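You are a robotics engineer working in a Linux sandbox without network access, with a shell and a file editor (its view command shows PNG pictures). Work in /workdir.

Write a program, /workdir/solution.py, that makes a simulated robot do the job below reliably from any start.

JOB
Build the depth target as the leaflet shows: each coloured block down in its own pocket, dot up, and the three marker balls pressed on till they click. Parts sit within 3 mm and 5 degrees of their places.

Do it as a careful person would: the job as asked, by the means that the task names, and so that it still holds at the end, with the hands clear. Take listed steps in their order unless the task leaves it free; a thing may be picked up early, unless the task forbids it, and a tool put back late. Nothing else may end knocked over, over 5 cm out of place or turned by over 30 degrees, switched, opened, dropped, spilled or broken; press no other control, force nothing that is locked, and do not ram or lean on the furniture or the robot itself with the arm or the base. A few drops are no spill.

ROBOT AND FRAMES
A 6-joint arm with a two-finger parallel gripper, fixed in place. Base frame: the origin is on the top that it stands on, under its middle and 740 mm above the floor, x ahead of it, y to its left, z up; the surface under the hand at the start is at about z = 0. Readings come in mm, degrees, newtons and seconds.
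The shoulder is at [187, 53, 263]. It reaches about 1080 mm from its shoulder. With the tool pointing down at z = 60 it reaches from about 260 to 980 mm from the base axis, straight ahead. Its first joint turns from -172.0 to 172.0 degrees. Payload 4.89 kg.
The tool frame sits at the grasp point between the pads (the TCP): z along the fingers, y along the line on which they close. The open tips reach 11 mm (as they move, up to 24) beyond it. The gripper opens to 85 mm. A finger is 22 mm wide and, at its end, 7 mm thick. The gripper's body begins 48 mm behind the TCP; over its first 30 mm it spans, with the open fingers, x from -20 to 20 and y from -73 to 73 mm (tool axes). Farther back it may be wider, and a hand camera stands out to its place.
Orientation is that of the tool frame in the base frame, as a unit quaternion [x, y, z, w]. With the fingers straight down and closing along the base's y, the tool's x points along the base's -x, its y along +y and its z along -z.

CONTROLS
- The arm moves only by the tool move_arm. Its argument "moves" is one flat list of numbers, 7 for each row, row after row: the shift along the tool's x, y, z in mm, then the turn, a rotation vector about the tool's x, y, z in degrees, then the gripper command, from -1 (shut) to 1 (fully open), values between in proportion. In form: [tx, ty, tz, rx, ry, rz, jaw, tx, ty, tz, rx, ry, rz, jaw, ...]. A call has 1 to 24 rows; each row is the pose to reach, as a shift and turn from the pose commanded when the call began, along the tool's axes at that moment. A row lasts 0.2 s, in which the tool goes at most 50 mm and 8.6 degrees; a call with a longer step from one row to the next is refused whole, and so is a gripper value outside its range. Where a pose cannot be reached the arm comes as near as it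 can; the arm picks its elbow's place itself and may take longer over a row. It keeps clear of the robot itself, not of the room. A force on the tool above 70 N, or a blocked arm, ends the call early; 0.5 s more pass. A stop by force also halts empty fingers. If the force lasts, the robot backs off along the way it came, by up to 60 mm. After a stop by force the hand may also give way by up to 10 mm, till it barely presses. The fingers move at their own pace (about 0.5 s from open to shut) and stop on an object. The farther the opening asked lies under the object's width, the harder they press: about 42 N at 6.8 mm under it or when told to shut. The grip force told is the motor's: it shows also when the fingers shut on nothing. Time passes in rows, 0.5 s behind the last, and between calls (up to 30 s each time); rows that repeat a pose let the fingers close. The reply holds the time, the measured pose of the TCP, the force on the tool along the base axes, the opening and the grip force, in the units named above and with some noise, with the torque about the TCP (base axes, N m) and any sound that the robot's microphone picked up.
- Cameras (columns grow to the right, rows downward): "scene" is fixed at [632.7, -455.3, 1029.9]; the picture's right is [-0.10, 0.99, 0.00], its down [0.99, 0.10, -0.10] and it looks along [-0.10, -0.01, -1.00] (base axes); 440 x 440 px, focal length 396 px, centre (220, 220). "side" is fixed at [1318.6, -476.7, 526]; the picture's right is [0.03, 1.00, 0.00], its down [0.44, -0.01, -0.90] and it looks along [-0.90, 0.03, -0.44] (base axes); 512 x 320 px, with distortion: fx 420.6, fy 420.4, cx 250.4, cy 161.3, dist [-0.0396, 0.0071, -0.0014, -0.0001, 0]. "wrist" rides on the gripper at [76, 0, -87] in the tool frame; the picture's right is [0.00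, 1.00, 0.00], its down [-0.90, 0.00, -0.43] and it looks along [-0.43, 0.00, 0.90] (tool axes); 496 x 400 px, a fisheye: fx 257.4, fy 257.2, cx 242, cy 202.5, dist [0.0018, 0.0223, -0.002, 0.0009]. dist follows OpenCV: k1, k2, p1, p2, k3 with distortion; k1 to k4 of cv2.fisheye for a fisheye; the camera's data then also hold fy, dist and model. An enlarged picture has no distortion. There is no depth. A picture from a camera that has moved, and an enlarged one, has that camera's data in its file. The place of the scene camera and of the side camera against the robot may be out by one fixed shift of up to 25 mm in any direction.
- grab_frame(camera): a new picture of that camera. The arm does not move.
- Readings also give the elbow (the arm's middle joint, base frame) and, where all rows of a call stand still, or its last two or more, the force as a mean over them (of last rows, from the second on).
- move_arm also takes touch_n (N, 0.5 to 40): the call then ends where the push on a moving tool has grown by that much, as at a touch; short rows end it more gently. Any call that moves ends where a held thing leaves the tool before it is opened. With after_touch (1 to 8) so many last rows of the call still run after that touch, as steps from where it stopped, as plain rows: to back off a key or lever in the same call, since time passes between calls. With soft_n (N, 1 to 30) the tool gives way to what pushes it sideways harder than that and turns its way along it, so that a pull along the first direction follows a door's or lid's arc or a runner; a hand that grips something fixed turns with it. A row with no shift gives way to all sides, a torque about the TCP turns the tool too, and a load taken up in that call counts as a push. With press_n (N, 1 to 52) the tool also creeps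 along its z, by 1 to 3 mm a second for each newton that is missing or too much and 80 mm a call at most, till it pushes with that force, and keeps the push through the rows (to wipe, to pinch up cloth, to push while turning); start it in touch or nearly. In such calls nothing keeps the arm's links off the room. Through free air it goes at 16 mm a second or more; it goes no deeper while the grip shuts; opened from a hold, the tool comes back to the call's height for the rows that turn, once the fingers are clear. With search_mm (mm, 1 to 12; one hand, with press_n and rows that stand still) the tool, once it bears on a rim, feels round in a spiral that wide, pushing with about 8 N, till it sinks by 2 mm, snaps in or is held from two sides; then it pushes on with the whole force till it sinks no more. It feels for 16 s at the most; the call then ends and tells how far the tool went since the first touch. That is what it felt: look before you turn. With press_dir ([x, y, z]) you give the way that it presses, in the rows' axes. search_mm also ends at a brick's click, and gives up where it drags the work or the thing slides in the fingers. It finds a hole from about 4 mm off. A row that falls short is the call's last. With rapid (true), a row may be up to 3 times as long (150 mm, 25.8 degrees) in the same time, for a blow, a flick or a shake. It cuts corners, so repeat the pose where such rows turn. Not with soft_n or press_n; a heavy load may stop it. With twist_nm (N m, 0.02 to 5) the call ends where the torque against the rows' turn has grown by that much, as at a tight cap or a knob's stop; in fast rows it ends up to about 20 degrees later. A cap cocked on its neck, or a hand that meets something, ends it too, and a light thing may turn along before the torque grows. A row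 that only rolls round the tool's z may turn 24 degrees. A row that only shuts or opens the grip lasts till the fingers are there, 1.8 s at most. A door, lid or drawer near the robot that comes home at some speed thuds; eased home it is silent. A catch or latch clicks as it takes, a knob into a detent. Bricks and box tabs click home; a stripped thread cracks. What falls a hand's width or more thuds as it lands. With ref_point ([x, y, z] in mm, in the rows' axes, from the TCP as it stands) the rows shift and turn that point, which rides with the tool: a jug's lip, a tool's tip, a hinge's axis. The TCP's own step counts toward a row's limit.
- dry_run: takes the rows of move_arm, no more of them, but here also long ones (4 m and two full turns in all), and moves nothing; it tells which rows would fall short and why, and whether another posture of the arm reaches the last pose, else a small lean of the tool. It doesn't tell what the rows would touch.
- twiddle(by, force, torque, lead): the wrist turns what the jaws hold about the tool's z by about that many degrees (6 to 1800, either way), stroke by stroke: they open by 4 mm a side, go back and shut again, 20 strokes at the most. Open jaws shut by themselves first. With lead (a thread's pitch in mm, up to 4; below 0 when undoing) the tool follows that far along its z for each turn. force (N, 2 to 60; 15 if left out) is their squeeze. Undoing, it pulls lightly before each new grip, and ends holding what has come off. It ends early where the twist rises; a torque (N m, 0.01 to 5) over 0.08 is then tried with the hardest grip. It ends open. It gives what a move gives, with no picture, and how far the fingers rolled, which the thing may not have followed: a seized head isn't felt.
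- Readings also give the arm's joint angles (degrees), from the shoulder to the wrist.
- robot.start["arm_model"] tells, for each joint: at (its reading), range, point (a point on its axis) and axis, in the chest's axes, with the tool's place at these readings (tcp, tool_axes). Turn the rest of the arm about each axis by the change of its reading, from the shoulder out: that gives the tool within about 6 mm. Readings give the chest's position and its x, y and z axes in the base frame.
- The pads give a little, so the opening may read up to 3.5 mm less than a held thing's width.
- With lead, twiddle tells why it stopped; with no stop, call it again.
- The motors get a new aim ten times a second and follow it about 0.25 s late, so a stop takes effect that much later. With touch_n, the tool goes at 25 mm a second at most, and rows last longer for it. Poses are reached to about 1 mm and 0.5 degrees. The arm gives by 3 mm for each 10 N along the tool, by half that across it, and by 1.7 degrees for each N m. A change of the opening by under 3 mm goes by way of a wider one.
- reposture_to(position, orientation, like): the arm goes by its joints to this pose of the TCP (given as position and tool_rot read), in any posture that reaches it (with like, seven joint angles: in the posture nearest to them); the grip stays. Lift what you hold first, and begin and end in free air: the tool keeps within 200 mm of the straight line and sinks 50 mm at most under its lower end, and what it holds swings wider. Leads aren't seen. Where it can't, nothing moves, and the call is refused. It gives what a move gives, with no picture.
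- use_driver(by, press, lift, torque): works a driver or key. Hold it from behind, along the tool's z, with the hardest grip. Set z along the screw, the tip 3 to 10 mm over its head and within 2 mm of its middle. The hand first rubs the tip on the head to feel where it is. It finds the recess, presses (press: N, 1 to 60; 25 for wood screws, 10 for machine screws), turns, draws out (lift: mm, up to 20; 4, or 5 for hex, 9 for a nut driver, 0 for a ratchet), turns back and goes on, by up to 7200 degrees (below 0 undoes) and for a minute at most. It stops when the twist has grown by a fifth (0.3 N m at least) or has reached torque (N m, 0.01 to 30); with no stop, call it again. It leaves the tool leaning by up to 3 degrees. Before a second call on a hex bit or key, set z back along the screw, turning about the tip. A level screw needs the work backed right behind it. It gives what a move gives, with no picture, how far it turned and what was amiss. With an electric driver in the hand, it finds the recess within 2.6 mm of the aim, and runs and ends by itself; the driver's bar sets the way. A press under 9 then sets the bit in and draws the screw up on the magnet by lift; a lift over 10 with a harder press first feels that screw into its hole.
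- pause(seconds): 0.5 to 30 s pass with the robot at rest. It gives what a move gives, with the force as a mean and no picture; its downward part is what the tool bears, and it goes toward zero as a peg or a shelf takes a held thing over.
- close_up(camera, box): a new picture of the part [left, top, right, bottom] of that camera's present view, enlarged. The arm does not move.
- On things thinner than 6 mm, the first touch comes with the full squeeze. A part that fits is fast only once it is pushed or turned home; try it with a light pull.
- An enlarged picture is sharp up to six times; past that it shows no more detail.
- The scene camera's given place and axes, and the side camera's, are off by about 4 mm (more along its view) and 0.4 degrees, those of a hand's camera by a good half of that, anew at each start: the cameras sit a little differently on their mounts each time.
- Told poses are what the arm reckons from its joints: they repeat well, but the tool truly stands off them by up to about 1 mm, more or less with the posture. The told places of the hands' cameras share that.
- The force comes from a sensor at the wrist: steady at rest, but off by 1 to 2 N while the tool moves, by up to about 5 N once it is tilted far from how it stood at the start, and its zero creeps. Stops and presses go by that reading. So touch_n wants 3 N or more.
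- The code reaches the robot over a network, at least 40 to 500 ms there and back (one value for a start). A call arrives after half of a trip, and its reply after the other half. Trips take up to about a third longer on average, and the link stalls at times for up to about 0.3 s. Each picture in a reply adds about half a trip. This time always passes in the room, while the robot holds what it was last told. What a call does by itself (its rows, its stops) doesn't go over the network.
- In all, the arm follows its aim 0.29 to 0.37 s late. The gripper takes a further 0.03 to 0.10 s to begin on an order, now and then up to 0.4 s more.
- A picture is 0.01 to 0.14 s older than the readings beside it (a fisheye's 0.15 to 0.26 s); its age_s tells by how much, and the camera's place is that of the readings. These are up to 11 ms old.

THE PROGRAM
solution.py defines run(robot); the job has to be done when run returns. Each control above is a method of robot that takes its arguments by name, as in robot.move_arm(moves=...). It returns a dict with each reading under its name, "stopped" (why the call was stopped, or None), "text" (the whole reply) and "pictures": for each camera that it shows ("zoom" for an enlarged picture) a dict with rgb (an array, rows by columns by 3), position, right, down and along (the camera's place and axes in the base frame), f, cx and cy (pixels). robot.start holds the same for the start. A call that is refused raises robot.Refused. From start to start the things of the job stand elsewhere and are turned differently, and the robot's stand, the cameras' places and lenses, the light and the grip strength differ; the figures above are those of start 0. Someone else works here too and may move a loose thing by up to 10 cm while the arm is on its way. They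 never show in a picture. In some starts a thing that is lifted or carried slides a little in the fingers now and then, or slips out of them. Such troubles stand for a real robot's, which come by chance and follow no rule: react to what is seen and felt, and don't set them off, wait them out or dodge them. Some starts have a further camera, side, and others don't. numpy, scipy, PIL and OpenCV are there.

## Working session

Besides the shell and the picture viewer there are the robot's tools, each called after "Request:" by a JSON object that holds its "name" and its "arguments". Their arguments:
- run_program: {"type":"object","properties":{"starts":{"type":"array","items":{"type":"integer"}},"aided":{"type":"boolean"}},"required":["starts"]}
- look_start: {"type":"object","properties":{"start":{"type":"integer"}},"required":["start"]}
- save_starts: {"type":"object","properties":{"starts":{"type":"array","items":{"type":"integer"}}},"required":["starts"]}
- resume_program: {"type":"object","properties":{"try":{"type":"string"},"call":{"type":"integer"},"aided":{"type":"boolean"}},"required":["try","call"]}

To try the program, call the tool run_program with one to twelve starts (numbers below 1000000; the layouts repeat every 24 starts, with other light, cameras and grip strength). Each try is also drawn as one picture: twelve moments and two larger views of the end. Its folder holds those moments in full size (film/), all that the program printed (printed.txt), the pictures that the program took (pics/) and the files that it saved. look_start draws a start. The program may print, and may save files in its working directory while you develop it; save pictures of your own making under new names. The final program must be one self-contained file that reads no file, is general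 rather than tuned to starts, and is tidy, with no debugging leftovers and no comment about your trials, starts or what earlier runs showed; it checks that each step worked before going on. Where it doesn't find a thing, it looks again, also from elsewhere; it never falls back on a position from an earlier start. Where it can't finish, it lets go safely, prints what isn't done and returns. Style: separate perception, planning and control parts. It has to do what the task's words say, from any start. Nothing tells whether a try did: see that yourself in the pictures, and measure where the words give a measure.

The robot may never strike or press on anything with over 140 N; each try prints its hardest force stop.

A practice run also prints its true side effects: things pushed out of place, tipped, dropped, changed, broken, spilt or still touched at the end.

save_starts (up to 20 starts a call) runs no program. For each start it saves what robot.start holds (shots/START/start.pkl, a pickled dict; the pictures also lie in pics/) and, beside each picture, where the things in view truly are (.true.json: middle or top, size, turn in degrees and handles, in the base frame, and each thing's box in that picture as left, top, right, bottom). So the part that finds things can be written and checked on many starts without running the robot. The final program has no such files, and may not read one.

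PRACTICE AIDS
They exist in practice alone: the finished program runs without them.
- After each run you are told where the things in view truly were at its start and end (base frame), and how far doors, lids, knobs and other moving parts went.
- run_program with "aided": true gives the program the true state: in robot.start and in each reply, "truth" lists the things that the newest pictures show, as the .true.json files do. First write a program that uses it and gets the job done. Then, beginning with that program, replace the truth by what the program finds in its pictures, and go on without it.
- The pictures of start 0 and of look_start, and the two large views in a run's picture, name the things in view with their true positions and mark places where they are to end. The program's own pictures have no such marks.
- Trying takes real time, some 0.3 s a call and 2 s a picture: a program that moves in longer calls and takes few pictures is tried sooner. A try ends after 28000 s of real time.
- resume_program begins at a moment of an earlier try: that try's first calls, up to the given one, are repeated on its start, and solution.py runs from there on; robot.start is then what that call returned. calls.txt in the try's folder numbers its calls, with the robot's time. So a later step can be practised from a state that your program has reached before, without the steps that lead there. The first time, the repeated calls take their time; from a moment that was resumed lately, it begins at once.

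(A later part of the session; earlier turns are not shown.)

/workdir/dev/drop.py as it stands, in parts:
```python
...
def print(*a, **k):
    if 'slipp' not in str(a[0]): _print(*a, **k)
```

Request:
{"name": "run_program", "arguments": {"starts": [412,413,414,415,416,417,418,419,420,421,422,423]}}

```text
start 412: the program ran to its end; ended at 679 s after 333 calls; force stops 0; side effects: none; picture: runs/034_start412/film.png
truly, at the start (base frame, mm): target plate middle [505.0, -356.0, 45.0], turned 135.0 degrees; white block middle [555.0, -561.0, 43.0], turned -136.0 degrees; red block middle [246.0, -184.0, 37.0], turned -42.0 degrees; blue block middle [294.0, -368.0, 30.0], turned -71.0 degrees; yellow block middle [725.0, -407.0, 34.0], turned 12.0 degrees; green block middle [375.0, -83.0, 28.0], turned -49.0 degrees; purple block middle [597.0, -147.0, 18.0], turned 104.0 degrees; orange block middle [824.0, -462.0, 31.0], turned -58.0 degrees; teal block middle [544.0, -81.0, 15.0], turned -126.0 degrees; marker ball middle [751.0, -569.0, 9.0], turned -156.0 degrees; marker ball middle [624.0, -286.0, 24.0], turned 121.0 degrees; marker ball middle [677.0, -251.0, 24.0], turned -60.0 degrees; target kit board middle [533.0, -328.0, 5.0], turned 135.0 degrees
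truly, at the end (base frame, mm): target plate middle [505.0, -356.0, 45.0], turned 135.0 degrees; white block middle [548.0, -440.0, 51.0], turned 135.0 degrees; red block middle [505.0, -398.0, 45.0], turned 45.0 degrees; blue block middle [463.0, -356.0, 48.0], turned -135.0 degrees; yellow block middle [420.0, -313.0, 42.0], turned -45.0 degrees; green block middle [590.0, -398.0, 36.0], turned -135.0 degrees; purple block middle [548.0, -355.0, 30.0], turned 135.0 degrees; orange block middle [505.0, -314.0, 39.0], turned -45.0 degrees; teal block middle [462.0, -271.0, 33.0], turned 45.0 degrees; marker ball middle [524.0, -492.0, 86.0], turned 37.0 degrees; marker ball middle [521.0, -255.0, 56.0], turned 119.0 degrees; marker ball middle [369.0, -337.0, 71.0], turned -101.0 degrees; target kit board middle [533.0, -328.0, 5.0], turned 135.0 degrees; leaflet middle [298.0, -624.0, 133.0], turned 135.0 degrees
All parts are fitted.

start 413: the program ran to its end; ended at 658 s after 341 calls; force stops 0; side effects: none; picture: runs/034_start413/film.png
truly, at the start (base frame, mm): target plate middle [720.0, -85.0, 45.0], turned -180.0 degrees; white block middle [1009.0, -53.0, 43.0], turned -25.0 degrees; red block middle [735.0, 55.0, 37.0], turned 88.0 degrees; blue block middle [509.0, 60.0, 40.0], turned 58.0 degrees; yellow block middle [798.0, -245.0, 24.0], turned -58.0 degrees; green block middle [376.0, -131.0, 16.0], turned -37.0 degrees; purple block middle [945.0, 20.0, 22.0], turned -1.0 degrees; orange block middle [999.0, 34.0, 31.0], turned 140.0 degrees; teal block middle [655.0, -239.0, 15.0], turned -89.0 degrees; marker ball middle [891.0, -198.0, 24.0], turned 57.0 degrees; marker ball middle [395.0, 61.0, 14.0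], turned 117.0 degrees; marker ball middle [925.0, 76.0, 24.0], turned 95.0 degrees; target kit board middle [720.0, -45.0, 5.0], turned -180.0 degrees
truly, at the end (base frame, mm): target plate middle [719.0, -85.0, 45.0], turned -180.0 degrees; white block middle [809.0, -115.0, 51.0], turned -180.0 degrees; red block middle [749.0, -115.0, 45.0], turned 90.0 degrees; blue block middle [689.0, -115.0, 48.0], turned -90.0 degrees; yellow block middle [630.0, -115.0, 42.0], turned 0.0 degrees; green block middle [810.0, -55.0, 36.0], turned -90.0 degrees; purple block middle [749.0, -54.0, 30.0], turned 180.0 degrees; orange block middle [689.0, -55.0, 39.0], turned 0.0 degrees; teal block middle [629.0, -55.0, 33.0], turned 90.0 degrees; marker ball middle [609.0, -168.0, 71.0], turned 41.0 degrees; marker ball middle [829.0, -168.0, 86.0], turned 109.0 degrees; marker ball middle [659.0, -2.0, 56.0], turned 84.0 degrees; target kit board middle [720.0, -45.0, 5.0], turned -180.0 degrees; leaflet middle [786.0, -394.0, 133.0], turned 178.0 degrees
All parts are fitted.

start 414: the program ran to its end; ended at 696 s after 353 calls; force stops 0; side effects: none; picture: runs/034_start414/film.png
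truly, at the start (base frame, mm): target plate middle [378.0, -499.0, 45.0], turned 135.0 degrees; white block middle [452.0, -684.0, 43.0], turned -58.0 degrees; red block middle [171.0, -293.0, 37.0], turned -160.0 degrees; blue block middle [151.0, -427.0, 40.0], turned 53.0 degrees; yellow block middle [494.0, -634.0, 34.0], turned -109.0 degrees; green block middle [315.0, -326.0, 28.0], turned -167.0 degrees; purple block middle [599.0, -767.0, 12.0], turned 95.0 degrees; orange block middle [649.0, -601.0, 31.0], turned -85.0 degrees; teal block middle [396.0, -257.0, 25.0], turned -31.0 degrees; marker ball middle [558.0, -418.0, 24.0], turned 112.0 degrees; marker ball middle [235.0, -176.0, 14.0], turned -160.0 degrees; marker ball middle [481.0, -299.0, 9.0], turned -64.0 degrees; target kit board middle [407.0, -470.0, 5.0], turned 135.0 degrees; leaflet middle [221.0, -803.0, 133.0], turned 140.0 degrees
truly, at the end (base frame, mm): target plate middle [378.0, -498.0, 45.0], turned 135.0 degrees; white block middle [421.0, -583.0, 51.0], turned 135.0 degrees; red block middle [378.0, -541.0, 45.0], turned 45.0 degrees; blue block middle [336.0, -498.0, 48.0], turned -135.0 degrees; yellow block middle [294.0, -456.0, 42.0], turned -45.0 degrees; green block middle [463.0, -541.0, 36.0], turned -134.0 degrees; purple block middle [421.0, -499.0, 30.0], turned 134.0 degrees; orange block middle [378.0, -456.0, 39.0], turned -45.0 degrees; teal block middle [336.0, -414.0, 33.0], turned 45.0 degrees; marker ball middle [395.0, -397.0, 56.0], turned 104.0 degrees; marker ball middle [242.0, -479.0, 71.0], turned -121.0 degrees; marker ball middle [397.0, -635.0, 86.0], turned -172.0 degrees; target kit board middle [407.0, -470.0, 5.0], turned 135.0 degrees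; leaflet middle [221.0, -803.0, 133.0], turned 140.0 degrees
All parts are fitted.

start 415: the program ran to its end; ended at 672 s after 342 calls; force stops 0; side effects: none; picture: runs/034_start415/film.png
truly, at the start (base frame, mm): target plate middle [719.0, -135.0, 45.0], turned -180.0 degrees; white block middle [950.0, -295.0, 33.0], turned -131.0 degrees; red block middle [488.0, 45.0, 37.0], turned -51.0 degrees; blue block middle [537.0, -40.0, 40.0], turned 165.0 degrees; yellow block middle [1017.0, -190.0, 34.0], turned 153.0 degrees; green block middle [603.0, 42.0, 28.0], turned 113.0 degrees; purple block middle [974.0, 30.0, 22.0], turned 54.0 degrees; orange block middle [818.0, -303.0, 21.0], turned -84.0 degrees; teal block middle [569.0, -277.0, 15.0], turned -157.0 degrees; marker ball middle [859.0, 63.0, 24.0], turned 55.0 degrees; marker ball middle [671.0, 84.0, 14.0], turned -77.0 degrees; marker ball middle [747.0, 4.0, 24.0], turned 132.0 degrees; target kit board middle [719.0, -95.0, 5.0], turned -180.0 degrees
truly, at the end (base frame, mm): target plate middle [719.0, -135.0, 45.0], turned 180.0 degrees; white block middle [809.0, -165.0, 51.0], turned 180.0 degrees; red block middle [749.0, -165.0, 45.0], turned 90.0 degrees; blue block middle [689.0, -165.0, 48.0], turned -90.0 degrees; yellow block middle [629.0, -165.0, 42.0], turned 0.0 degrees; green block middle [809.0, -105.0, 36.0], turned -90.0 degrees; purple block middle [749.0, -105.0, 30.0], turned 180.0 degrees; orange block middle [689.0, -105.0, 39.0], turned 0.0 degrees; teal block middle [629.0, -105.0, 33.0], turned 90.0 degrees; marker ball middle [829.0, -218.0, 86.0], turned 29.0 degrees; marker ball middle [609.0, -218.0, 71.0], turned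 -117.0 degrees; marker ball middle [659.0, -52.0, 56.0], turned 117.0 degrees; target kit board middle [719.0, -95.0, 5.0], turned 180.0 degrees; leaflet middle [768.0, -452.0, 133.0], turned 178.0 degrees
truly, parts that move: brown mailer left inner wall turns from 90 (shut) to 0 (open) degrees: 0 at the start, 0 to 0 on the way, 0 at the end
The purple block: it slipped out of the fingers.
The green block: it slipped out of the fingers.
All parts are fitted.

start 416: the program ran to its end; ended at 853 s after 404 calls; force stops 0; side effects: none; picture: runs/034_start416/film.png
truly, at the start (base frame, mm): target plate middle [570.0, 165.0, 45.0], turned -180.0 degrees; white block middle [810.0, 255.0, 43.0], turned 112.0 degrees; red block middle [310.0, 309.0, 37.0], turned 123.0 degrees; blue block middle [600.0, 3.0, 30.0], turned -4.0 degrees; yellow block middle [929.0, 293.0, 16.0], turned 130.0 degrees; green block middle [452.0, 329.0, 28.0], turned -8.0 degrees; purple block middle [912.0, 85.0, 12.0], turned -166.0 degrees; orange block middle [707.0, 15.0, 21.0], turned 172.0 degrees; teal block middle [363.0, 180.0, 25.0], turned 49.0 degrees; marker ball middle [756.0, 319.0, 24.0], turned 5.0 degrees; marker ball middle [728.0, 139.0, 24.0], turned -125.0 degrees; marker ball middle [729.0, 362.0, 24.0], turned -52.0 degrees; leaflet middle [520.0, -136.0, 133.0], turned 178.0 degrees; target kit board middle [570.0, 205.0, 5.0], turned -180.0 degrees
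truly, at the end (base frame, mm): target plate middle [570.0, 165.0, 45.0], turned 180.0 degrees; white block middle [660.0, 135.0, 51.0], turned 180.0 degrees; red block middle [600.0, 135.0, 45.0], turned 90.0 degrees; blue block middle [540.0, 135.0, 48.0], turned -90.0 degrees; yellow block middle [480.0, 135.0, 42.0], turned 0.0 degrees; green block middle [660.0, 195.0, 36.0], turned -90.0 degrees; purple block middle [600.0, 196.0, 30.0], turned 180.0 degrees; orange block middle [540.0, 196.0, 39.0], turned 0.0 degrees; teal block middle [480.0, 195.0, 33.0], turned 90.0 degrees; marker ball middle [460.0, 82.0, 71.0], turned -25.0 degrees; marker ball middle [510.0, 248.0, 56.0], turned -118.0 degrees; marker ball middle [680.0, 82.0, 86.0], turned -77.0 degrees; target kit board middle [570.0, 205.0, 5.0], turned -180.0 degrees; leaflet middle [520.0, -136.0, 133.0], turned 178.0 degrees
The white block: it slipped out of the fingers.
The blue block: it slipped out of the fingers.
The teal block: it is slipping between the fingers.
The teal block: it slipped out of the fingers.
All parts are fitted.

start 417: the program ran to its end; ended at 684 s after 359 calls; force stops 0; side effects: none; picture: runs/034_start417/film.png
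truly, at the start (base frame, mm): target plate middle [367.0, -545.0, 45.0], turned -57.0 degrees; white block middle [535.0, -773.0, 43.0], turned -139.0 degrees; red block middle [365.0, -289.0, 37.0], turned -112.0 degrees; blue block middle [203.0, -406.0, 40.0], turned 41.0 degrees; yellow block middle [594.0, -660.0, 34.0], turned 175.0 degrees; green block middle [305.0, -239.0, 28.0], turned -98.0 degrees; purple block middle [668.0, -643.0, 22.0], turned 88.0 degrees; orange block middle [538.0, -892.0, 15.0], turned -145.0 degrees; teal block middle [118.0, -502.0, 15.0], turned 167.0 degrees; marker ball middle [574.0, -462.0, 14.0], turned -2.0 degrees; marker ball middle [236.0, -367.0, 24.0], turned 14.0 degrees; marker ball middle [514.0, -403.0, 14.0], turned 155.0 degrees
truly, at the end (base frame, mm): target plate middle [367.0, -545.0, 45.0], turned -57.0 degrees; white block middle [342.0, -454.0, 51.0], turned -57.0 degrees; red block middle [375.0, -504.0, 45.0], turned -147.0 degrees; blue block middle [408.0, -555.0, 48.0], turned 33.0 degrees; yellow block middle [441.0, -605.0, 42.0], turned 123.0 degrees; green block middle [292.0, -486.0, 36.0], turned 33.0 degrees; purple block middle [324.0, -536.0, 30.0], turned -57.0 degrees; orange block middle [358.0, -587.0, 39.0], turned 123.0 degrees; teal block middle [391.0, -637.0, 33.0], turned -147.0 degrees; marker ball middle [376.0, -408.0, 86.0], turned -24.0 degrees; marker ball middle [330.0, -641.0, 56.0], turned 24.0 degrees; marker ball middle [496.0, -592.0, 71.0], turned 134.0 degrees; target kit board middle [399.0, -532.0, 5.0], turned 134.0 degrees
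All parts are fitted.

start 418: the program ran to its end; ended at 515 s after 296 calls; force stops 0; side effects: none; picture: runs/034_start418/film.png
truly, at the start (base frame, mm): target plate middle [602.0, -119.0, 45.0], turned 109.0 degrees; white block middle [894.0, 59.0, 43.0], turned -160.0 degrees; red block middle [428.0, -125.0, 37.0], turned -107.0 degrees; blue block middle [408.0, -220.0, 30.0], turned 44.0 degrees; yellow block middle [852.0, -127.0, 34.0], turned -177.0 degrees; green block middle [382.0, 28.0, 28.0], turned -139.0 degrees; purple block middle [922.0, -229.0, 12.0], turned -113.0 degrees; orange block middle [963.0, -99.0, 21.0], turned -118.0 degrees; teal block middle [363.0, -72.0, 25.0], turned -29.0 degrees; marker ball middle [939.0, 11.0, 14.0], turned 140.0 degrees; marker ball middle [553.0, 101.0, 24.0], turned 24.0 degrees; marker ball middle [401.0, 90.0, 24.0], turned 68.0 degrees; leaflet middle [589.0, -392.0, 133.0], turned -180.0 degrees
truly, at the end (base frame, mm): target plate middle [602.0, -119.0, 45.0], turned 109.0 degrees; white block middle [602.0, -214.0, 51.0], turned 108.0 degrees; red block middle [583.0, -157.0, 45.0], turned 19.0 degrees; blue block middle [564.0, -100.0, 48.0], turned -161.0 degrees; yellow block middle [545.0, -43.0, 42.0], turned -71.0 degrees; green block middle [659.0, -195.0, 36.0], turned -161.0 degrees; purple block middle [640.0, -138.0, 30.0], turned 108.0 degrees; orange block middle [621.0, -81.0, 39.0], turned -72.0 degrees; teal block middle [602.0, -24.0, 33.0], turned 19.0 degrees; marker ball middle [558.0, -250.0, 86.0], turned 99.0 degrees; marker ball middle [488.0, -41.0, 71.0], turned 7.0 degrees; marker ball middle [662.0, -36.0, 56.0], turned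 56.0 degrees; target kit board middle [620.0, -45.0, 5.0], turned -180.0 degrees; leaflet middle [589.0, -392.0, 133.0], turned -180.0 degrees
All parts are fitted.

start 419: the program ran to its end; ended at 712 s after 389 calls; force stops 0; side effects: none; picture: runs/034_start419/film.png
truly, at the start (base frame, mm): target plate middle [522.0, -427.0, 45.0], turned 132.0 degrees; white block middle [373.0, -564.0, 33.0], turned -180.0 degrees; red block middle [347.0, -346.0, 37.0], turned -95.0 degrees; blue block middle [265.0, -365.0, 40.0], turned 163.0 degrees; yellow block middle [530.0, -708.0, 24.0], turned 69.0 degrees; green block middle [233.0, -437.0, 18.0], turned -14.0 degrees; purple block middle [651.0, -665.0, 22.0], turned -142.0 degrees; orange block middle [650.0, -295.0, 16.0], turned 73.0 degrees; teal block middle [329.0, -460.0, 25.0], turned -5.0 degrees; marker ball middle [666.0, -757.0, 24.0], turned -160.0 degrees; marker ball middle [401.0, -186.0, 24.0], turned 30.0 degrees; marker ball middle [611.0, -284.0, 14.0], turned -12.0 degrees
truly, at the end (base frame, mm): target plate middle [522.0, -427.0, 45.0], turned 132.0 degrees; white block middle [559.0, -514.0, 51.0], turned 131.0 degrees; red block middle [520.0, -469.0, 45.0], turned 42.0 degrees; blue block middle [480.0, -424.0, 48.0], turned -138.0 degrees; yellow block middle [440.0, -380.0, 42.0], turned -49.0 degrees; green block middle [604.0, -474.0, 36.0], turned -138.0 degrees; purple block middle [565.0, -430.0, 30.0], turned 132.0 degrees; orange block middle [524.0, -385.0, 39.0], turned -48.0 degrees; teal block middle [485.0, -340.0, 33.0], turned 41.0 degrees; marker ball middle [387.0, -399.0, 71.0], turned -51.0 degrees; marker ball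 middle [544.0, -327.0, 56.0], turned 43.0 degrees; marker ball middle [533.0, -564.0, 86.0], turned -26.0 degrees; target kit board middle [547.0, -469.0, 5.0], turned 135.0 degrees; leaflet middle [332.0, -735.0, 133.0], turned 136.0 degrees
The orange block: it slipped out of the fingers.
The ball for the middle post: it didn't click onto its post.
All parts are fitted.

start 420: the program ran to its end; ended at 702 s after 347 calls; force stops 0; side effects: none; picture: runs/034_start420/film.png
truly, at the start (base frame, mm): target plate middle [449.0, -498.0, 45.0], turned 135.0 degrees; white block middle [719.0, -706.0, 33.0], turned -116.0 degrees; red block middle [340.0, -626.0, 27.0], turned -82.0 degrees; blue block middle [225.0, -535.0, 15.0], turned 122.0 degrees; yellow block middle [654.0, -792.0, 24.0], turned 29.0 degrees; green block middle [211.0, -464.0, 18.0], turned 131.0 degrees; purple block middle [595.0, -648.0, 22.0], turned -35.0 degrees; orange block middle [497.0, -698.0, 31.0], turned 101.0 degrees; teal block middle [304.0, -177.0, 15.0], turned -40.0 degrees; marker ball middle [454.0, -732.0, 14.0], turned 168.0 degrees; marker ball middle [707.0, -488.0, 24.0], turned -125.0 degrees; marker ball middle [511.0, -382.0, 24.0], turned 86.0 degrees; target kit board middle [477.0, -470.0, 5.0], turned 135.0 degrees
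truly, at the end (base frame, mm): target plate middle [449.0, -498.0, 45.0], turned 135.0 degrees; white block middle [492.0, -583.0, 51.0], turned 135.0 degrees; red block middle [449.0, -540.0, 45.0], turned 45.0 degrees; blue block middle [406.0, -498.0, 48.0], turned -135.0 degrees; yellow block middle [364.0, -456.0, 42.0], turned -45.0 degrees; green block middle [534.0, -541.0, 36.0], turned -135.0 degrees; purple block middle [492.0, -498.0, 30.0], turned 135.0 degrees; orange block middle [449.0, -456.0, 39.0], turned -45.0 degrees; teal block middle [407.0, -414.0, 33.0], turned 45.0 degrees; marker ball middle [468.0, -635.0, 86.0], turned 161.0 degrees; marker ball middle [313.0, -479.0, 71.0], turned -155.0 degrees; marker ball middle [465.0, -397.0, 56.0], turned 82.0 degrees; target kit board middle [477.0, -470.0, 5.0], turned 135.0 degrees; leaflet middle [248.0, -750.0, 133.0], turned 136.0 degrees
All parts are fitted.

start 421: the program ran to its end; ended at 646 s after 334 calls; force stops 0; side effects: none; picture: runs/034_start421/film.png
truly, at the start (base frame, mm): target plate middle [670.0, -135.0, 45.0], turned 180.0 degrees; white block middle [1027.0, -191.0, 33.0], turned 25.0 degrees; red block middle [471.0, -67.0, 37.0], turned -30.0 degrees; blue block middle [314.0, 4.0, 16.0], turned 89.0 degrees; yellow block middle [725.0, -288.0, 24.0], turned 27.0 degrees; green block middle [338.0, -116.0, 22.0], turned 62.0 degrees; purple block middle [590.0, 3.0, 22.0], turned 132.0 degrees; orange block middle [858.0, -101.0, 31.0], turned 129.0 degrees; teal block middle [481.0, 44.0, 25.0], turned 118.0 degrees; marker ball middle [963.0, -131.0, 24.0], turned -136.0 degrees; marker ball middle [865.0, 44.0, 24.0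], turned 158.0 degrees; marker ball middle [485.0, -254.0, 24.0], turned -10.0 degrees; target kit board middle [670.0, -95.0, 5.0], turned 180.0 degrees
truly, at the end (base frame, mm): target plate middle [670.0, -135.0, 45.0], turned 180.0 degrees; white block middle [760.0, -165.0, 51.0], turned -180.0 degrees; red block middle [700.0, -165.0, 45.0], turned 90.0 degrees; blue block middle [640.0, -165.0, 48.0], turned -90.0 degrees; yellow block middle [580.0, -165.0, 42.0], turned 0.0 degrees; green block middle [760.0, -105.0, 36.0], turned -90.0 degrees; purple block middle [700.0, -105.0, 30.0], turned 180.0 degrees; orange block middle [640.0, -105.0, 39.0], turned 0.0 degrees; teal block middle [580.0, -105.0, 33.0], turned 90.0 degrees; marker ball middle [780.0, -218.0, 86.0], turned -144.0 degrees; marker ball middle [610.0, -52.0, 56.0], turned 136.0 degrees; marker ball middle [560.0, -218.0, 71.0], turned -5.0 degrees; target kit board middle [670.0, -95.0, 5.0], turned -180.0 degrees; leaflet middle [756.0, -467.0, 133.0], turned 179.0 degrees
All parts are fitted.

start 422: the program ran to its end; ended at 658 s after 333 calls; force stops 0; side effects: none; picture: runs/034_start422/film.png
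truly, at the start (base frame, mm): target plate middle [705.0, -179.0, 45.0], turned -83.0 degrees; white block middle [969.0, -262.0, 43.0], turned 72.0 degrees; red block middle [542.0, -61.0, 37.0], turned 22.0 degrees; blue block middle [628.0, 90.0, 16.0], turned 97.0 degrees; yellow block middle [1029.0, -139.0, 28.0], turned 42.0 degrees; green block middle [335.0, -2.0, 18.0], turned 18.0 degrees; purple block middle [872.0, -224.0, 22.0], turned 119.0 degrees; orange block middle [940.0, -173.0, 31.0], turned 133.0 degrees; teal block middle [546.0, -248.0, 25.0], turned 130.0 degrees; marker ball middle [866.0, 20.0, 24.0], turned -72.0 degrees; marker ball middle [466.0, 0.0, 24.0], turned -113.0 degrees; marker ball middle [917.0, -38.0, 24.0], turned -64.0 degrees; target kit board middle [694.0, -124.0, 5.0], turned -177.0 degrees; leaflet middle [750.0, -465.0, 133.0], turned 177.0 degrees
truly, at the end (base frame, mm): target plate middle [705.0, -179.0, 45.0], turned -83.0 degrees; white block middle [724.0, -87.0, 51.0], turned -82.0 degrees; red block middle [731.0, -146.0, 45.0], turned -173.0 degrees; blue block middle [738.0, -206.0, 48.0], turned 7.0 degrees; yellow block middle [746.0, -265.0, 42.0], turned 97.0 degrees; green block middle [664.0, -94.0, 36.0], turned 7.0 degrees; purple block middle [671.0, -154.0, 30.0], turned -83.0 degrees; orange block middle [679.0, -213.0, 39.0], turned 97.0 degrees; teal block middle [687.0, -272.0, 33.0], turned -173.0 degrees; marker ball middle [801.0, -278.0, 71.0], turned -94.0 degrees; marker ball middle [774.0, -60.0, 86.0], turned -102.0 degrees; marker ball middle [630.0, -249.0, 56.0], turned -84.0 degrees; target kit board middle [694.0, -124.0, 5.0], turned -177.0 degrees; leaflet middle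 [750.0, -465.0, 133.0], turned 177.0 degrees
All parts are fitted.

start 423: the program ran to its end; ended at 722 s after 371 calls; force stops 0; side effects: none; picture: runs/034_start423/film.png
truly, at the start (base frame, mm): target plate middle [769.0, -134.0, 45.0], turned -180.0 degrees; white block middle [924.0, -297.0, 33.0], turned 51.0 degrees; red block middle [561.0, 46.0, 37.0], turned -1.0 degrees; blue block middle [447.0, -301.0, 15.0], turned 145.0 degrees; yellow block middle [1025.0, -153.0, 34.0], turned 149.0 degrees; green block middle [500.0, -87.0, 28.0], turned 148.0 degrees; purple block middle [947.0, -3.0, 22.0], turned 165.0 degrees; orange block middle [1003.0, -283.0, 21.0], turned -141.0 degrees; teal block middle [682.0, -275.0, 15.0], turned 111.0 degrees; marker ball middle [931.0, -56.0, 24.0], turned -162.0 degrees; marker ball middle [968.0, -184.0, 24.0], turned -80.0 degrees; marker ball middle [547.0, -147.0, 24.0], turned -72.0 degrees; target kit board middle [769.0, -94.0, 5.0], turned -180.0 degrees
truly, at the end (base frame, mm): target plate middle [769.0, -134.0, 45.0], turned -180.0 degrees; white block middle [859.0, -164.0, 51.0], turned 179.0 degrees; red block middle [799.0, -164.0, 45.0], turned 90.0 degrees; blue block middle [739.0, -164.0, 48.0], turned -90.0 degrees; yellow block middle [678.0, -164.0, 42.0], turned 0.0 degrees; green block middle [859.0, -104.0, 36.0], turned -90.0 degrees; purple block middle [799.0, -104.0, 30.0], turned 180.0 degrees; orange block middle [738.0, -104.0, 39.0], turned 0.0 degrees; teal block middle [678.0, -104.0, 33.0], turned 90.0 degrees; marker ball middle [879.0, -217.0, 86.0], turned -178.0 degrees; marker ball middle [709.0, -51.0, 56.0], turned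 -148.0 degrees; marker ball middle [659.0, -217.0, 71.0], turned -62.0 degrees; target kit board middle [769.0, -94.0, 5.0], turned -180.0 degrees; leaflet middle [685.0, -438.0, 133.0], turned -179.0 degrees
All parts are fitted.
```

View /workdir/runs/034_start416/film.png

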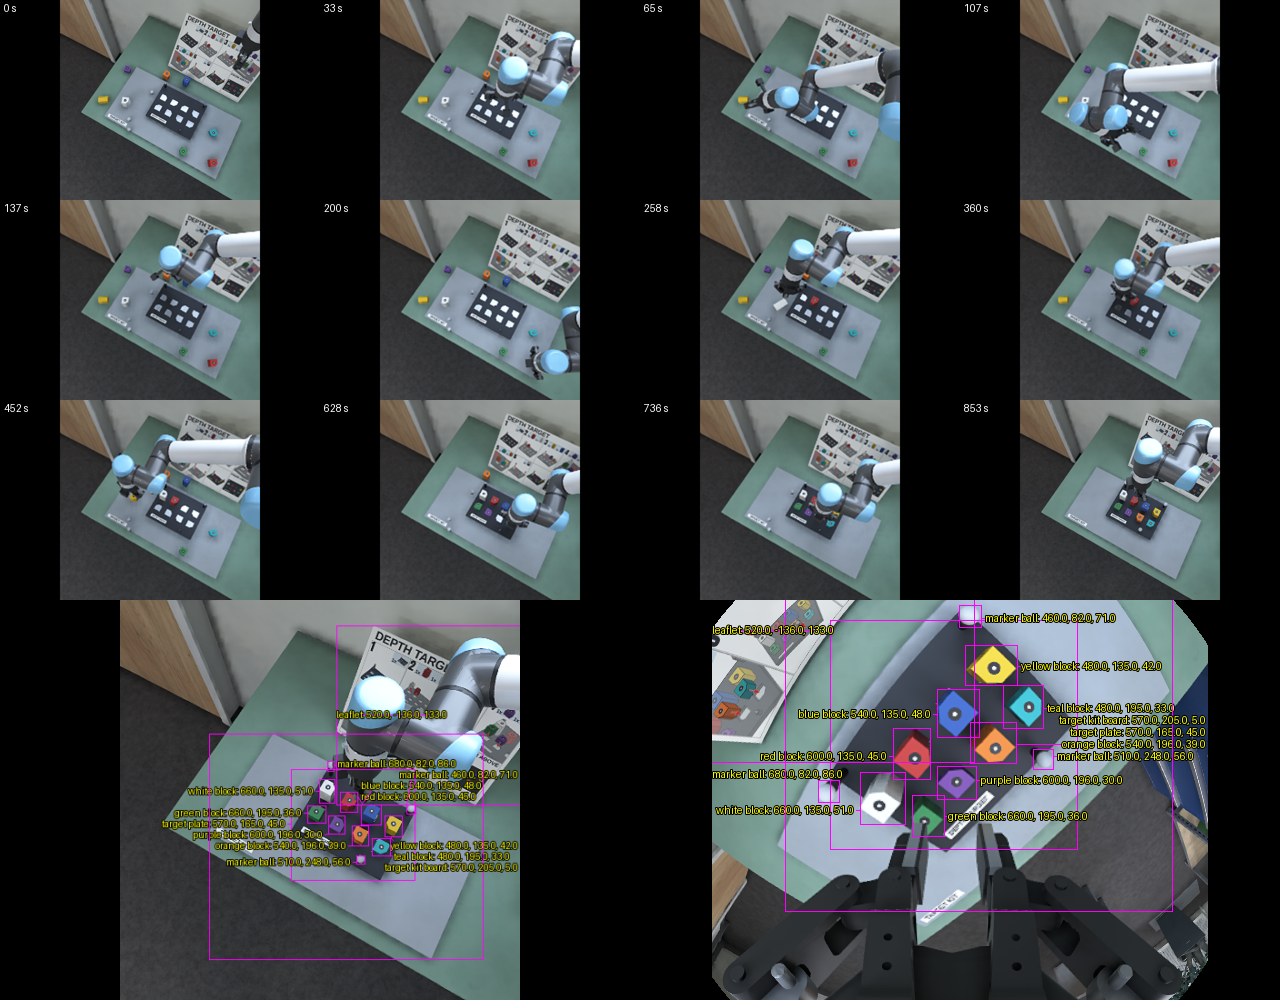

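View /workdir/runs/034_start419/film.png

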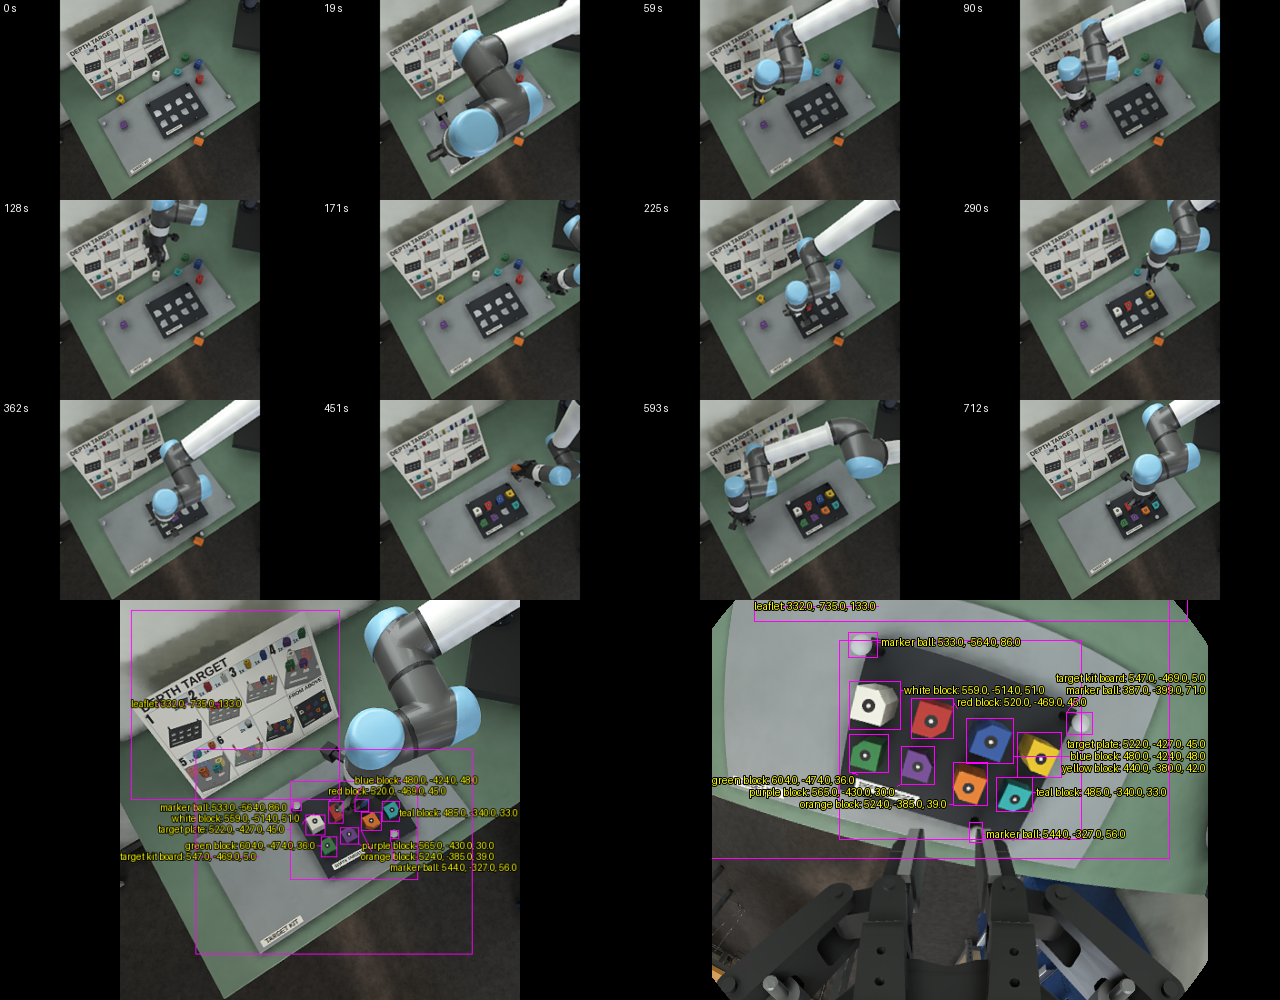

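```bash
cd /workdir && ls runs/034_start419 runs/034_start419/film && for d in runs/033_start4* runs/034_start4*; do echo "$d: $(tr '\n' '|' < $d/printed.txt | cut -c1-260)"; done; cmp solution.py dev/solution_clean_033.py && echo same
```

```text
runs/034_start419:
calls.txt
film
film.png
pics
printed.txt
solution.py

runs/034_start419/film:
00_0s.png
01_19s.png
02_59s.png
03_90s.png
04_128s.png
05_171s.png
06_225s.png
07_290s.png
08_362s.png
09_451s.png
10_593s.png
11_712s.png
runs/033_start400: All parts are fitted.|
runs/033_start401: All parts are fitted.|
runs/033_start402: All parts are fitted.|
runs/033_start403: All parts are fitted.|
runs/033_start404: The white block: it is no longer where it was.|All parts are fitted.|
runs/033_start405: The white block: it met something on its way down.|All parts are fitted.|
runs/033_start406: The yellow block: it slipped out of the fingers.|All parts are fitted.|
runs/033_start407: The white block: it is no longer where it was.|All parts are fitted.|
runs/033_start408: The ball for the tall post: it is no longer where it was.|All parts are fitted.|
runs/033_start409: All parts are fitted.|
runs/033_start410: All parts are fitted.|
runs/033_start411: The white block: it slipped out of the fingers.|The ball for the middle post: it is slipping between the fingers.|The ball for the short post: it is slipping between the fingers.|All parts are fitted.|
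runs/034_start412: All parts are fitted.|
runs/034_start413: All parts are fitted.|
runs/034_start414: All parts are fitted.|
runs/034_start415: The purple block: it slipped out of the fingers.|The green block: it slipped out of the fingers.|All parts are fitted.|
runs/034_start416: The white block: it slipped out of the fingers.|The blue block: it slipped out of the fingers.|The teal block: it is slipping between the fingers.|The teal block: it slipped out of the fingers.|All parts are fitted.|
runs/034_start417: All parts are fitted.|
runs/034_start418: All parts are fitted.|
runs/034_start419: The orange block: it slipped out of the fingers.|The ball for the middle post: it didn't click onto its post.|All parts are fitted.|
runs/034_start420: All parts are fitted.|
runs/034_start421: All parts are fitted.|
runs/034_start422: All parts are fitted.|
runs/034_start423: All parts are fitted.|
same
```

```bash
cd /workdir && head -c 600 runs/034_start419/calls.txt; echo; echo ...; for d in runs/033_start4* runs/034_start4*; do echo -n "$(basename $d | cut -c10-): click=$(grep -c -i click $d/calls.txt) thud=$(grep -c -i thud $d/calls.txt); "; done; echo; grep -n "didn't click" -B28 -A8 solution.py | head -90
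```

```text
1 1.9 s move_arm
2 5.8 s move_arm
3 7.1 s move_arm
4 7.2 s grab_frame
5 11.6 s move_arm
6 11.7 s close_up
7 14.1 s move_arm
8 14.2 s close_up
9 14.3 s grab_frame
10 17.1 s move_arm
11 17.2 s close_up
12 17.4 s grab_frame
13 19.3 s move_arm
14 19.4 s close_up
15 25.0 s move_arm
16 27.1 s move_arm
17 27.2 s close_up
18 31.3 s move_arm
19 31.4 s close_up
20 36.2 s move_arm
21 36.3 s close_up
22 46.5 s move_arm
23 46.6 s close_up
24 52.4 s move_arm
25 52.5 s close_up
26 59.4 s move_arm
27 59.5 s close_up
28 65.1 s move_arm
29 65.2 s close_up
30 72.1 s move_arm
31 72.2 s close_up
32 76.9 s move_arm
...
400: click=0 thud=0; 401: click=0 thud=0; 402: click=0 thud=0; 403: click=0 thud=0; 404: click=0 thud=0; 405: click=0 thud=0; 406: click=0 thud=0; 407: click=0 thud=0; 408: click=0 thud=0; 409: click=0 thud=0; 410: click=0 thud=0; 411: click=0 thud=0; 412: click=0 thud=0; 413: click=0 thud=0; 414: click=0 thud=0; 415: click=0 thud=0; 416: click=0 thud=0; 417: click=0 thud=0; 418: click=0 thud=0; 419: click=0 thud=0; 420: click=0 thud=0; 421: click=0 thud=0; 422: click=0 thud=0; 423: click=0 thud=0; 
1962-        arm = self.arm
1963-        if arm.feel(self._over(seat, entry + HOVER), 5, 5):
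1964-            raise Trouble("it met something on its way down")
1965-        self.scout.check_plate()
1966-        self.scout.measure_held()
1967-        if difference(arm.tool, self._over(seat, 0))[1] > 8:
1968-            raise Trouble("it turned between the fingers")
1969-        arm.go_straight(self._over(seat, entry + 0.4 * HOVER))
1970-
1971-    def _insert_block(self, seat):
1972-        arm = self.arm
1973-        self._line_up(seat, POCKET_DEPTH)
1974-        arm.feel(self._over(seat, -5), 6, 1.5)
1975-        if self._height(seat) > 2.5:
1976-            arm.press(12, -self.world.plate[:3, 2], search_mm=3)
1977-            if self._height(seat) > 5:
1978-                raise Trouble("it didn't go down into its pocket")
1979-
1980-    def _press_ball(self, seat):
1981-        arm = self.arm
1982-        self._line_up(seat, PIN_LENGTH)
1983-        arm.feel(self._over(seat, -5), 5, 1.5)
1984-        if not arm.clicked and self._height(seat) > 4:
1985-            arm.press(9, -self.world.plate[:3, 2], search_mm=4)
1986-        for force in (8, 14):
1987-            if not arm.clicked:
1988-                arm.feel(shifted(arm.tool, -5 * self.world.plate[:3, 2]), force, 1)
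1989-        if not arm.clicked:
1990:            raise Trouble("it didn't click onto its post")
1991-
1992-
1993-# ======================================================================================================================
1994-# The job
1995-# ======================================================================================================================
1996-
1997-TRIES, REVIEWS = 24, 3
1998-
```

```bash
cd /workdir && awk 'NR>=290' runs/034_start419/calls.txt | cut -c1-150 | head -105
```

```text
290 562.8 s move_arm
291 562.9 s close_up
292 564.0 s move_arm
293 566.1 s move_arm
294 567.6 s move_arm
295 568.9 s move_arm
296 570.3 s move_arm
297 570.4 s close_up
298 574.3 s move_arm
299 574.4 s close_up
300 574.6 s close_up
301 576.3 s move_arm
302 576.4 s close_up
303 576.6 s close_up
304 577.9 s move_arm
305 580.7 s move_arm
306 582.0 s move_arm
307 583.6 s move_arm
308 583.7 s close_up
309 586.8 s move_arm
310 586.9 s close_up
311 588.1 s move_arm
312 590.1 s move_arm
313 591.8 s move_arm
314 593.1 s move_arm
315 594.6 s move_arm
316 594.7 s close_up
317 600.4 s move_arm
318 604.1 s move_arm
319 604.2 s close_up
320 604.4 s close_up
321 606.8 s move_arm
322 606.9 s close_up
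323 607.1 s close_up
324 608.4 s move_arm
325 610.7 s move_arm
326 610.8 s close_up
327 613.8 s move_arm
328 615.3 s move_arm
329 617.2 s move_arm
330 618.5 s move_arm
331 620.0 s move_arm
332 620.1 s close_up
333 623.3 s move_arm
334 623.4 s close_up
335 625.1 s move_arm
336 628.1 s move_arm
337 629.4 s move_arm
338 631.1 s move_arm
339 635.4 s move_arm
340 635.5 s close_up
341 640.8 s move_arm
342 640.9 s close_up
343 643.8 s move_arm
344 643.9 s close_up
345 645.0 s move_arm
346 647.1 s move_arm
347 648.6 s move_arm
348 649.9 s move_arm
349 651.4 s move_arm
350 651.5 s close_up
351 654.6 s move_arm
352 654.7 s close_up
353 654.9 s close_up
354 657.4 s move_arm
355 657.5 s close_up
356 657.7 s close_up
357 659.1 s move_arm
358 661.8 s move_arm
359 663.0 s move_arm
360 664.7 s move_arm
361 664.8 s close_up
362 667.7 s move_arm
363 667.8 s close_up
364 668.9 s move_arm
365 671.0 s move_arm
366 672.5 s move_arm
367 673.8 s move_arm
368 675.2 s move_arm
369 675.3 s close_up
370 678.9 s move_arm
371 679.0 s close_up
372 679.2 s close_up
373 682.2 s move_arm
374 682.3 s close_up
375 682.5 s close_up
376 683.8 s move_arm
377 686.4 s move_arm
378 687.6 s move_arm
379 689.3 s move_arm
380 689.4 s close_up
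381 695.0 s move_arm
382 699.7 s move_arm
383 699.8 s close_up
384 704.5 s move_arm
385 704.6 s close_up
386 709.4 s move_arm
387 709.5 s close_up
388 711.2 s move_arm
389 712.3 s move_arm
```

```bash
cd /workdir && grep -n "clicked" solution.py; sed -n 1895,1961p solution.py; sed -n 1993,2044p solution.py
```

```text
1478:        self.opening, self.part, self.grasp, self.clicked = JAW_SPAN, None, None, False
1485:            self.clicked = sound != "pop"
1849:        part.fitted = self.world.is_seated(part) and (self.arm.clicked or not part.is_ball)
1887:        arm.part, arm.clicked = part, False
1984:        if not arm.clicked and self._height(seat) > 4:
1987:            if not arm.clicked:
1989:        if not arm.clicked:
        """Feels its way to the tool's pose and shuts the fingers there."""
        arm = self.arm
        arm.go_straight(backed(tool, APPROACH - 10))
        if arm.feel(backed(tool, 8), 5, 5) or arm.feel(tool, 4, 2):
            if difference(arm.tool, tool)[0] > 2.5:
                raise Trouble("the hand met something on its way down")
            arm.go_straight(shifted(arm.tool, 1.0 * Z))
        arm.set_opening(0)

    def _withdraw(self):
        """Opens fingers that are closed on something, and draws the hand back."""
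        arm = self.arm
        if arm.opening == 0 and arm.width > 2:
            arm.set_opening(min(arm.width + TIGHT_JAW_ROOM, JAW_SPAN))
        if arm.tool[2, 3] < TRAVEL_LEVEL + APPROACH:
            arm.go_straight(backed(arm.tool, APPROACH), 15)

    def _release(self):
        arm = self.arm
        arm.part.frame, arm.part = arm.tool @ arm.grasp.held, None
        self._withdraw()

    def _carry_over(self, frame, height):
        if not self.arm.travel([shifted(self.arm.grasp.tool(frame), height * Z)]):
            raise Trouble("there is no clear way to carry it")

    def _set_down(self, part):
        arm = self.arm
        frame = Planner(self.world, part, arm.tool, SLACK).resting_place(arm.grasp)
        if frame is None:
            raise Trouble("there is no place to set it down")
        part.missed.append(arm.grasp.tool(frame))
        self._carry_over(frame, LIFT)
        self.scout.measure_held()
        if not arm.feel(shifted(arm.grasp.tool(frame), 15 * Z), 5, 5):
            arm.feel(shifted(arm.grasp.tool(frame), -4 * Z), 3, 1.5)
        self._release()
        part.laid, part.missed = lean(frame) > 45, []
        self.scout.locate(part)

    def _carry_to_seat(self, part):
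        """Takes the held part high over its seat and returns that in the plate's frame; None if it is held unfit."""
        arm, world = self.arm, self.world
        for attempt in range(4):
            frame = Planner(world, part, arm.tool, SLACK).seat(arm.grasp)[1]
            if frame is None:
                return None
            seat, planned = inverse(world.plate) @ frame, arm.grasp.tool(frame)
            self._carry_over(frame, TRAVEL_LEVEL - lowest(part.shape, frame))
            if not self.scout.check_plate() and attempt == 0:
                self.scout.find_plate_again()
            self.scout.measure_held()
            if max(difference(planned, self._over(seat, 0))) < 5 and difference(arm.tool, planned)[1] < 5:
                return seat
        raise Trouble("it could not be brought over its seat")

    def _over(self, seat, height):
        """The tool's pose that has the held part so high above its seat."""
        return self.arm.grasp.tool(self.world.plate @ shifted(seat, height * Z))

    def _height(self, seat):
        """Looks how far the held part is above its seat."""
        self.scout.measure_held()
        return (inverse(self.world.plate) @ self.arm.tool @ self.arm.grasp.held)[2, 3] - seat[2, 3]

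    def _line_up(self, seat, entry):
        """Lowers the held part till it is just above the pocket's rim or the pin's tip, and lines it up by sight."""
# ======================================================================================================================
# The job
# ======================================================================================================================

TRIES, REVIEWS = 24, 3


def fit_all(world, fitter):
    """Fits the parts in the leaflet's order, sorting out each trouble before going on."""
    tries, upset = collections.Counter(), False
    while part := next((part for part in world.parts if not part.fitted), None):
        tries[part] += 1
        if tries[part] > TRIES:
            raise Trouble(f"the {part.name} could not be fitted")
        try:
            if upset:
                fitter.recover()
            else:
                fitter.advance(part)
            upset = False
        except Trouble as trouble:
            print(f"The {fitter.handled.name}: {trouble}.")
            upset = True


def build_target(world, scout, fitter):
    scout.take_bearings()
    try:
        scout.explore()
    except Trouble as trouble:
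        print(f"Looking round again: {trouble}.")
        scout.explore()
    for _ in range(REVIEWS):
        fit_all(world, fitter)
        with contextlib.suppress(Trouble):
            scout.review()
        if all(part.fitted for part in world.parts):
            return


def run(robot):
    world = World()
    arm = Arm(robot, world)
    scout = Scout(robot, arm, world)
    fitter = Fitter(arm, scout, world)
    for step in (functools.partial(build_target, world, scout, fitter), fitter.clear_hand):
        try:
            step()
        except Exception as error:  # Whatever ends the work, the hand still lets go and what is left is told.
            print(f"Stopping: {error}.")
    left = [part.name for part in world.parts if not part.fitted]
    print("Not done: " + ", ".join(left) if left else "All parts are fitted.")
```

```bash
cd /workdir && ls runs/034_start419/pics | tail -44 | tr '\n' ' '
```

```text
368_zoom.json 368_zoom.png 374_zoom.json 374_zoom.png 376_zoom.json 376_zoom.png 383_zoom.json 383_zoom.png 385_zoom.json 385_zoom.png 387_zoom.json 387_zoom.png 393_zoom.json 393_zoom.png 395_zoom.json 395_zoom.png 396_zoom.json 396_zoom.png 398_zoom.json 398_zoom.png 399_zoom.json 399_zoom.png 405_zoom.json 405_zoom.png 407_zoom.json 407_zoom.png 413_zoom.json 413_zoom.png 415_zoom.json 415_zoom.png 416_zoom.json 416_zoom.png 418_zoom.json 418_zoom.png 419_zoom.json 419_zoom.png 424_zoom.json 424_zoom.png 428_zoom.json 428_zoom.png 430_zoom.json 430_zoom.png 432_zoom.json 432_zoom.png 
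```

```bash
cd /workdir && grep -n "\.fitted\b.*=\|\.fitted =" solution.py | grep -v "if\|next" ; sed -n 1480,1490p solution.py; sed -n 1822,1893p solution.py; grep -n "def review" -A22 solution.py; python -c "import ast;ast.parse(open('solution.py').read());print('ok')"; grep -n "^import\|^from" solution.py
```

```text
1721:        old, part.frame, part.fitted = part.frame, None, False
1788:                part.fitted = False
1790:                part.fitted = world.is_seated(part)
1849:        part.fitted = self.world.is_seated(part) and (self.arm.clicked or not part.is_ball)
1889:        part.fitted, part.missed = False, []

    def _note(self, reply):
        self.tool = pose(Rotation.from_quat(reply["tool_rot"]).as_matrix(), reply["position"])
        self.width = max(0, min(round(reply["grip_width"]), JAW_SPAN))
        for sound in re.findall("snap|click|pop", str(reply.get("heard"))):
            self.clicked = sound != "pop"

    @property
    def load(self):
        """The held part in the tool frame."""
        return Boxes() if self.part is None else self.part.shape.boxes.at(self.grasp.held)
    def recover(self):
        """After a trouble: sets down what is held, gets the hand clear and looks where the part has got to."""
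        arm, part = self.arm, self.handled
        if arm.still_holds():
            arm.go_straight(shifted(arm.tool, LIFT * Z), 12)
            self.scout.measure_held()
            self._set_down(part)
        else:
            self._withdraw()
            self.scout.find(part)
            self._is_home(part)

    def clear_hand(self):
        """Sets down what is still held, on the spot if there is no better place, and lifts the hand off the work."""
        arm = self.arm
        if arm.still_holds():
            with contextlib.suppress(Trouble):
                self.recover()
        if arm.part is not None:
            with contextlib.suppress(Trouble):
                arm.feel(shifted(arm.tool, -arm.tool[2, 3] * Z), 3, 4)
            arm.part = None
        self._withdraw()
        arm.go_straight(lifted(arm.tool, arm.width, Boxes(), PARKING_LEVEL))

    def _is_home(self, part):
        """Notes and tells whether the part is fitted: seen in its seat, and a ball also heard to click."""
        part.fitted = self.world.is_seated(part) and (self.arm.clicked or not part.is_ball)
        return part.fitted

    def _clear_away(self, part):
        """Moves a part to a free spot, if the hand has room to grasp it."""
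        self.handled = part
        if self._pick(part):
            self._set_down(part)

    def _put(self, part):
        """Puts the held part into its seat, or on the board if it is held unfit for that."""
        seat = self._carry_to_seat(part)
        if seat is None:
            self._set_down(part)
            return
        (self._press_ball if part.is_ball else self._insert_block)(seat)
        self._release()
        part.frame = self.world.plate @ seat
        if not self.scout.confirm(part):
            self.scout.locate(part)
        if not self._is_home(part):
            raise Trouble("it isn't seen in its seat")

    def _pick(self, part):
        """Goes to the part, makes sure that it is still there, and lifts it; tells whether there was room for that."""
        arm = self.arm
        choice = choose_grasp(self.world, part, arm.tool)
        if choice is None:
            return False
        grasp, arm.opening = choice
        part.missed.append(grasp.tool(part.frame))
        if not arm.travel([backed(grasp.tool(part.frame), APPROACH)], arm.opening):
            raise Trouble("there is no clear way to it")
        if not self.scout.confirm(part):
            raise Trouble("it is no longer where it was")
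        self._close_on(grasp.tool(part.frame))
        if not (grasp.width - PAD_GIVE if grasp.hold else BALL_RADIUS) < arm.width < grasp.width + 2:
            raise Trouble(f"the fingers closed to {arm.width} mm instead of {grasp.width:.0f}")
        arm.part, arm.clicked = part, False
        arm.grasp = Grasp(inverse(arm.tool) @ part.frame, arm.width, grasp.hold)
        part.fitted, part.missed = False, []
        arm.go_straight(shifted(arm.tool, LIFT * Z), 12)
        self.scout.measure_held()
        return True

1773:    def review(self):
1774-        """Looks at the finished work from several sides, and notes which parts are no longer in their seats."""
1775-        world = self.world
1776-        views = self._plate_views((0, 120, 240), 175)
1777-        plate = refit_plate(world.plate, views, self.blockers())
1778-        if plate.support > PLATE_SEEN:
1779-            world.move_plate(plate.frame)
1780-        else:
1781-            self.find_plate_again()
1782-        for part in world.parts:
1783-            blockers = self.blockers(part)
1784-            fit = fit_shape(part.shape, part.frame, views, blockers, (3, 2, 1.5, 1), (3, 3, 3, 2, 2, 2))
1785-            part.frame = fit.frame
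1786-            dot_up = part.is_ball or dot_vote(part.shape, fit.frame, views, blockers) > 0
1787-            if not (fit.support > PART_SEEN and dot_up and world.is_seated(part)):
1788-                part.fitted = False
1789-                self.locate(part)
1790-                part.fitted = world.is_seated(part)
1791-
1792-
1793-# ======================================================================================================================
1794-# Control: handling the parts
1795-# ======================================================================================================================
ok
6:import collections
7:import contextlib
8:import functools
9:import heapq
10:import itertools
11:import re
12:from dataclasses import dataclass, field, replace
14:import cv2
15:import numpy as np
16:from numpy.lib.stride_tricks import sliding_window_view
17:from scipy import ndimage, sparse
18:from scipy.spatial.transform import Rotation
```

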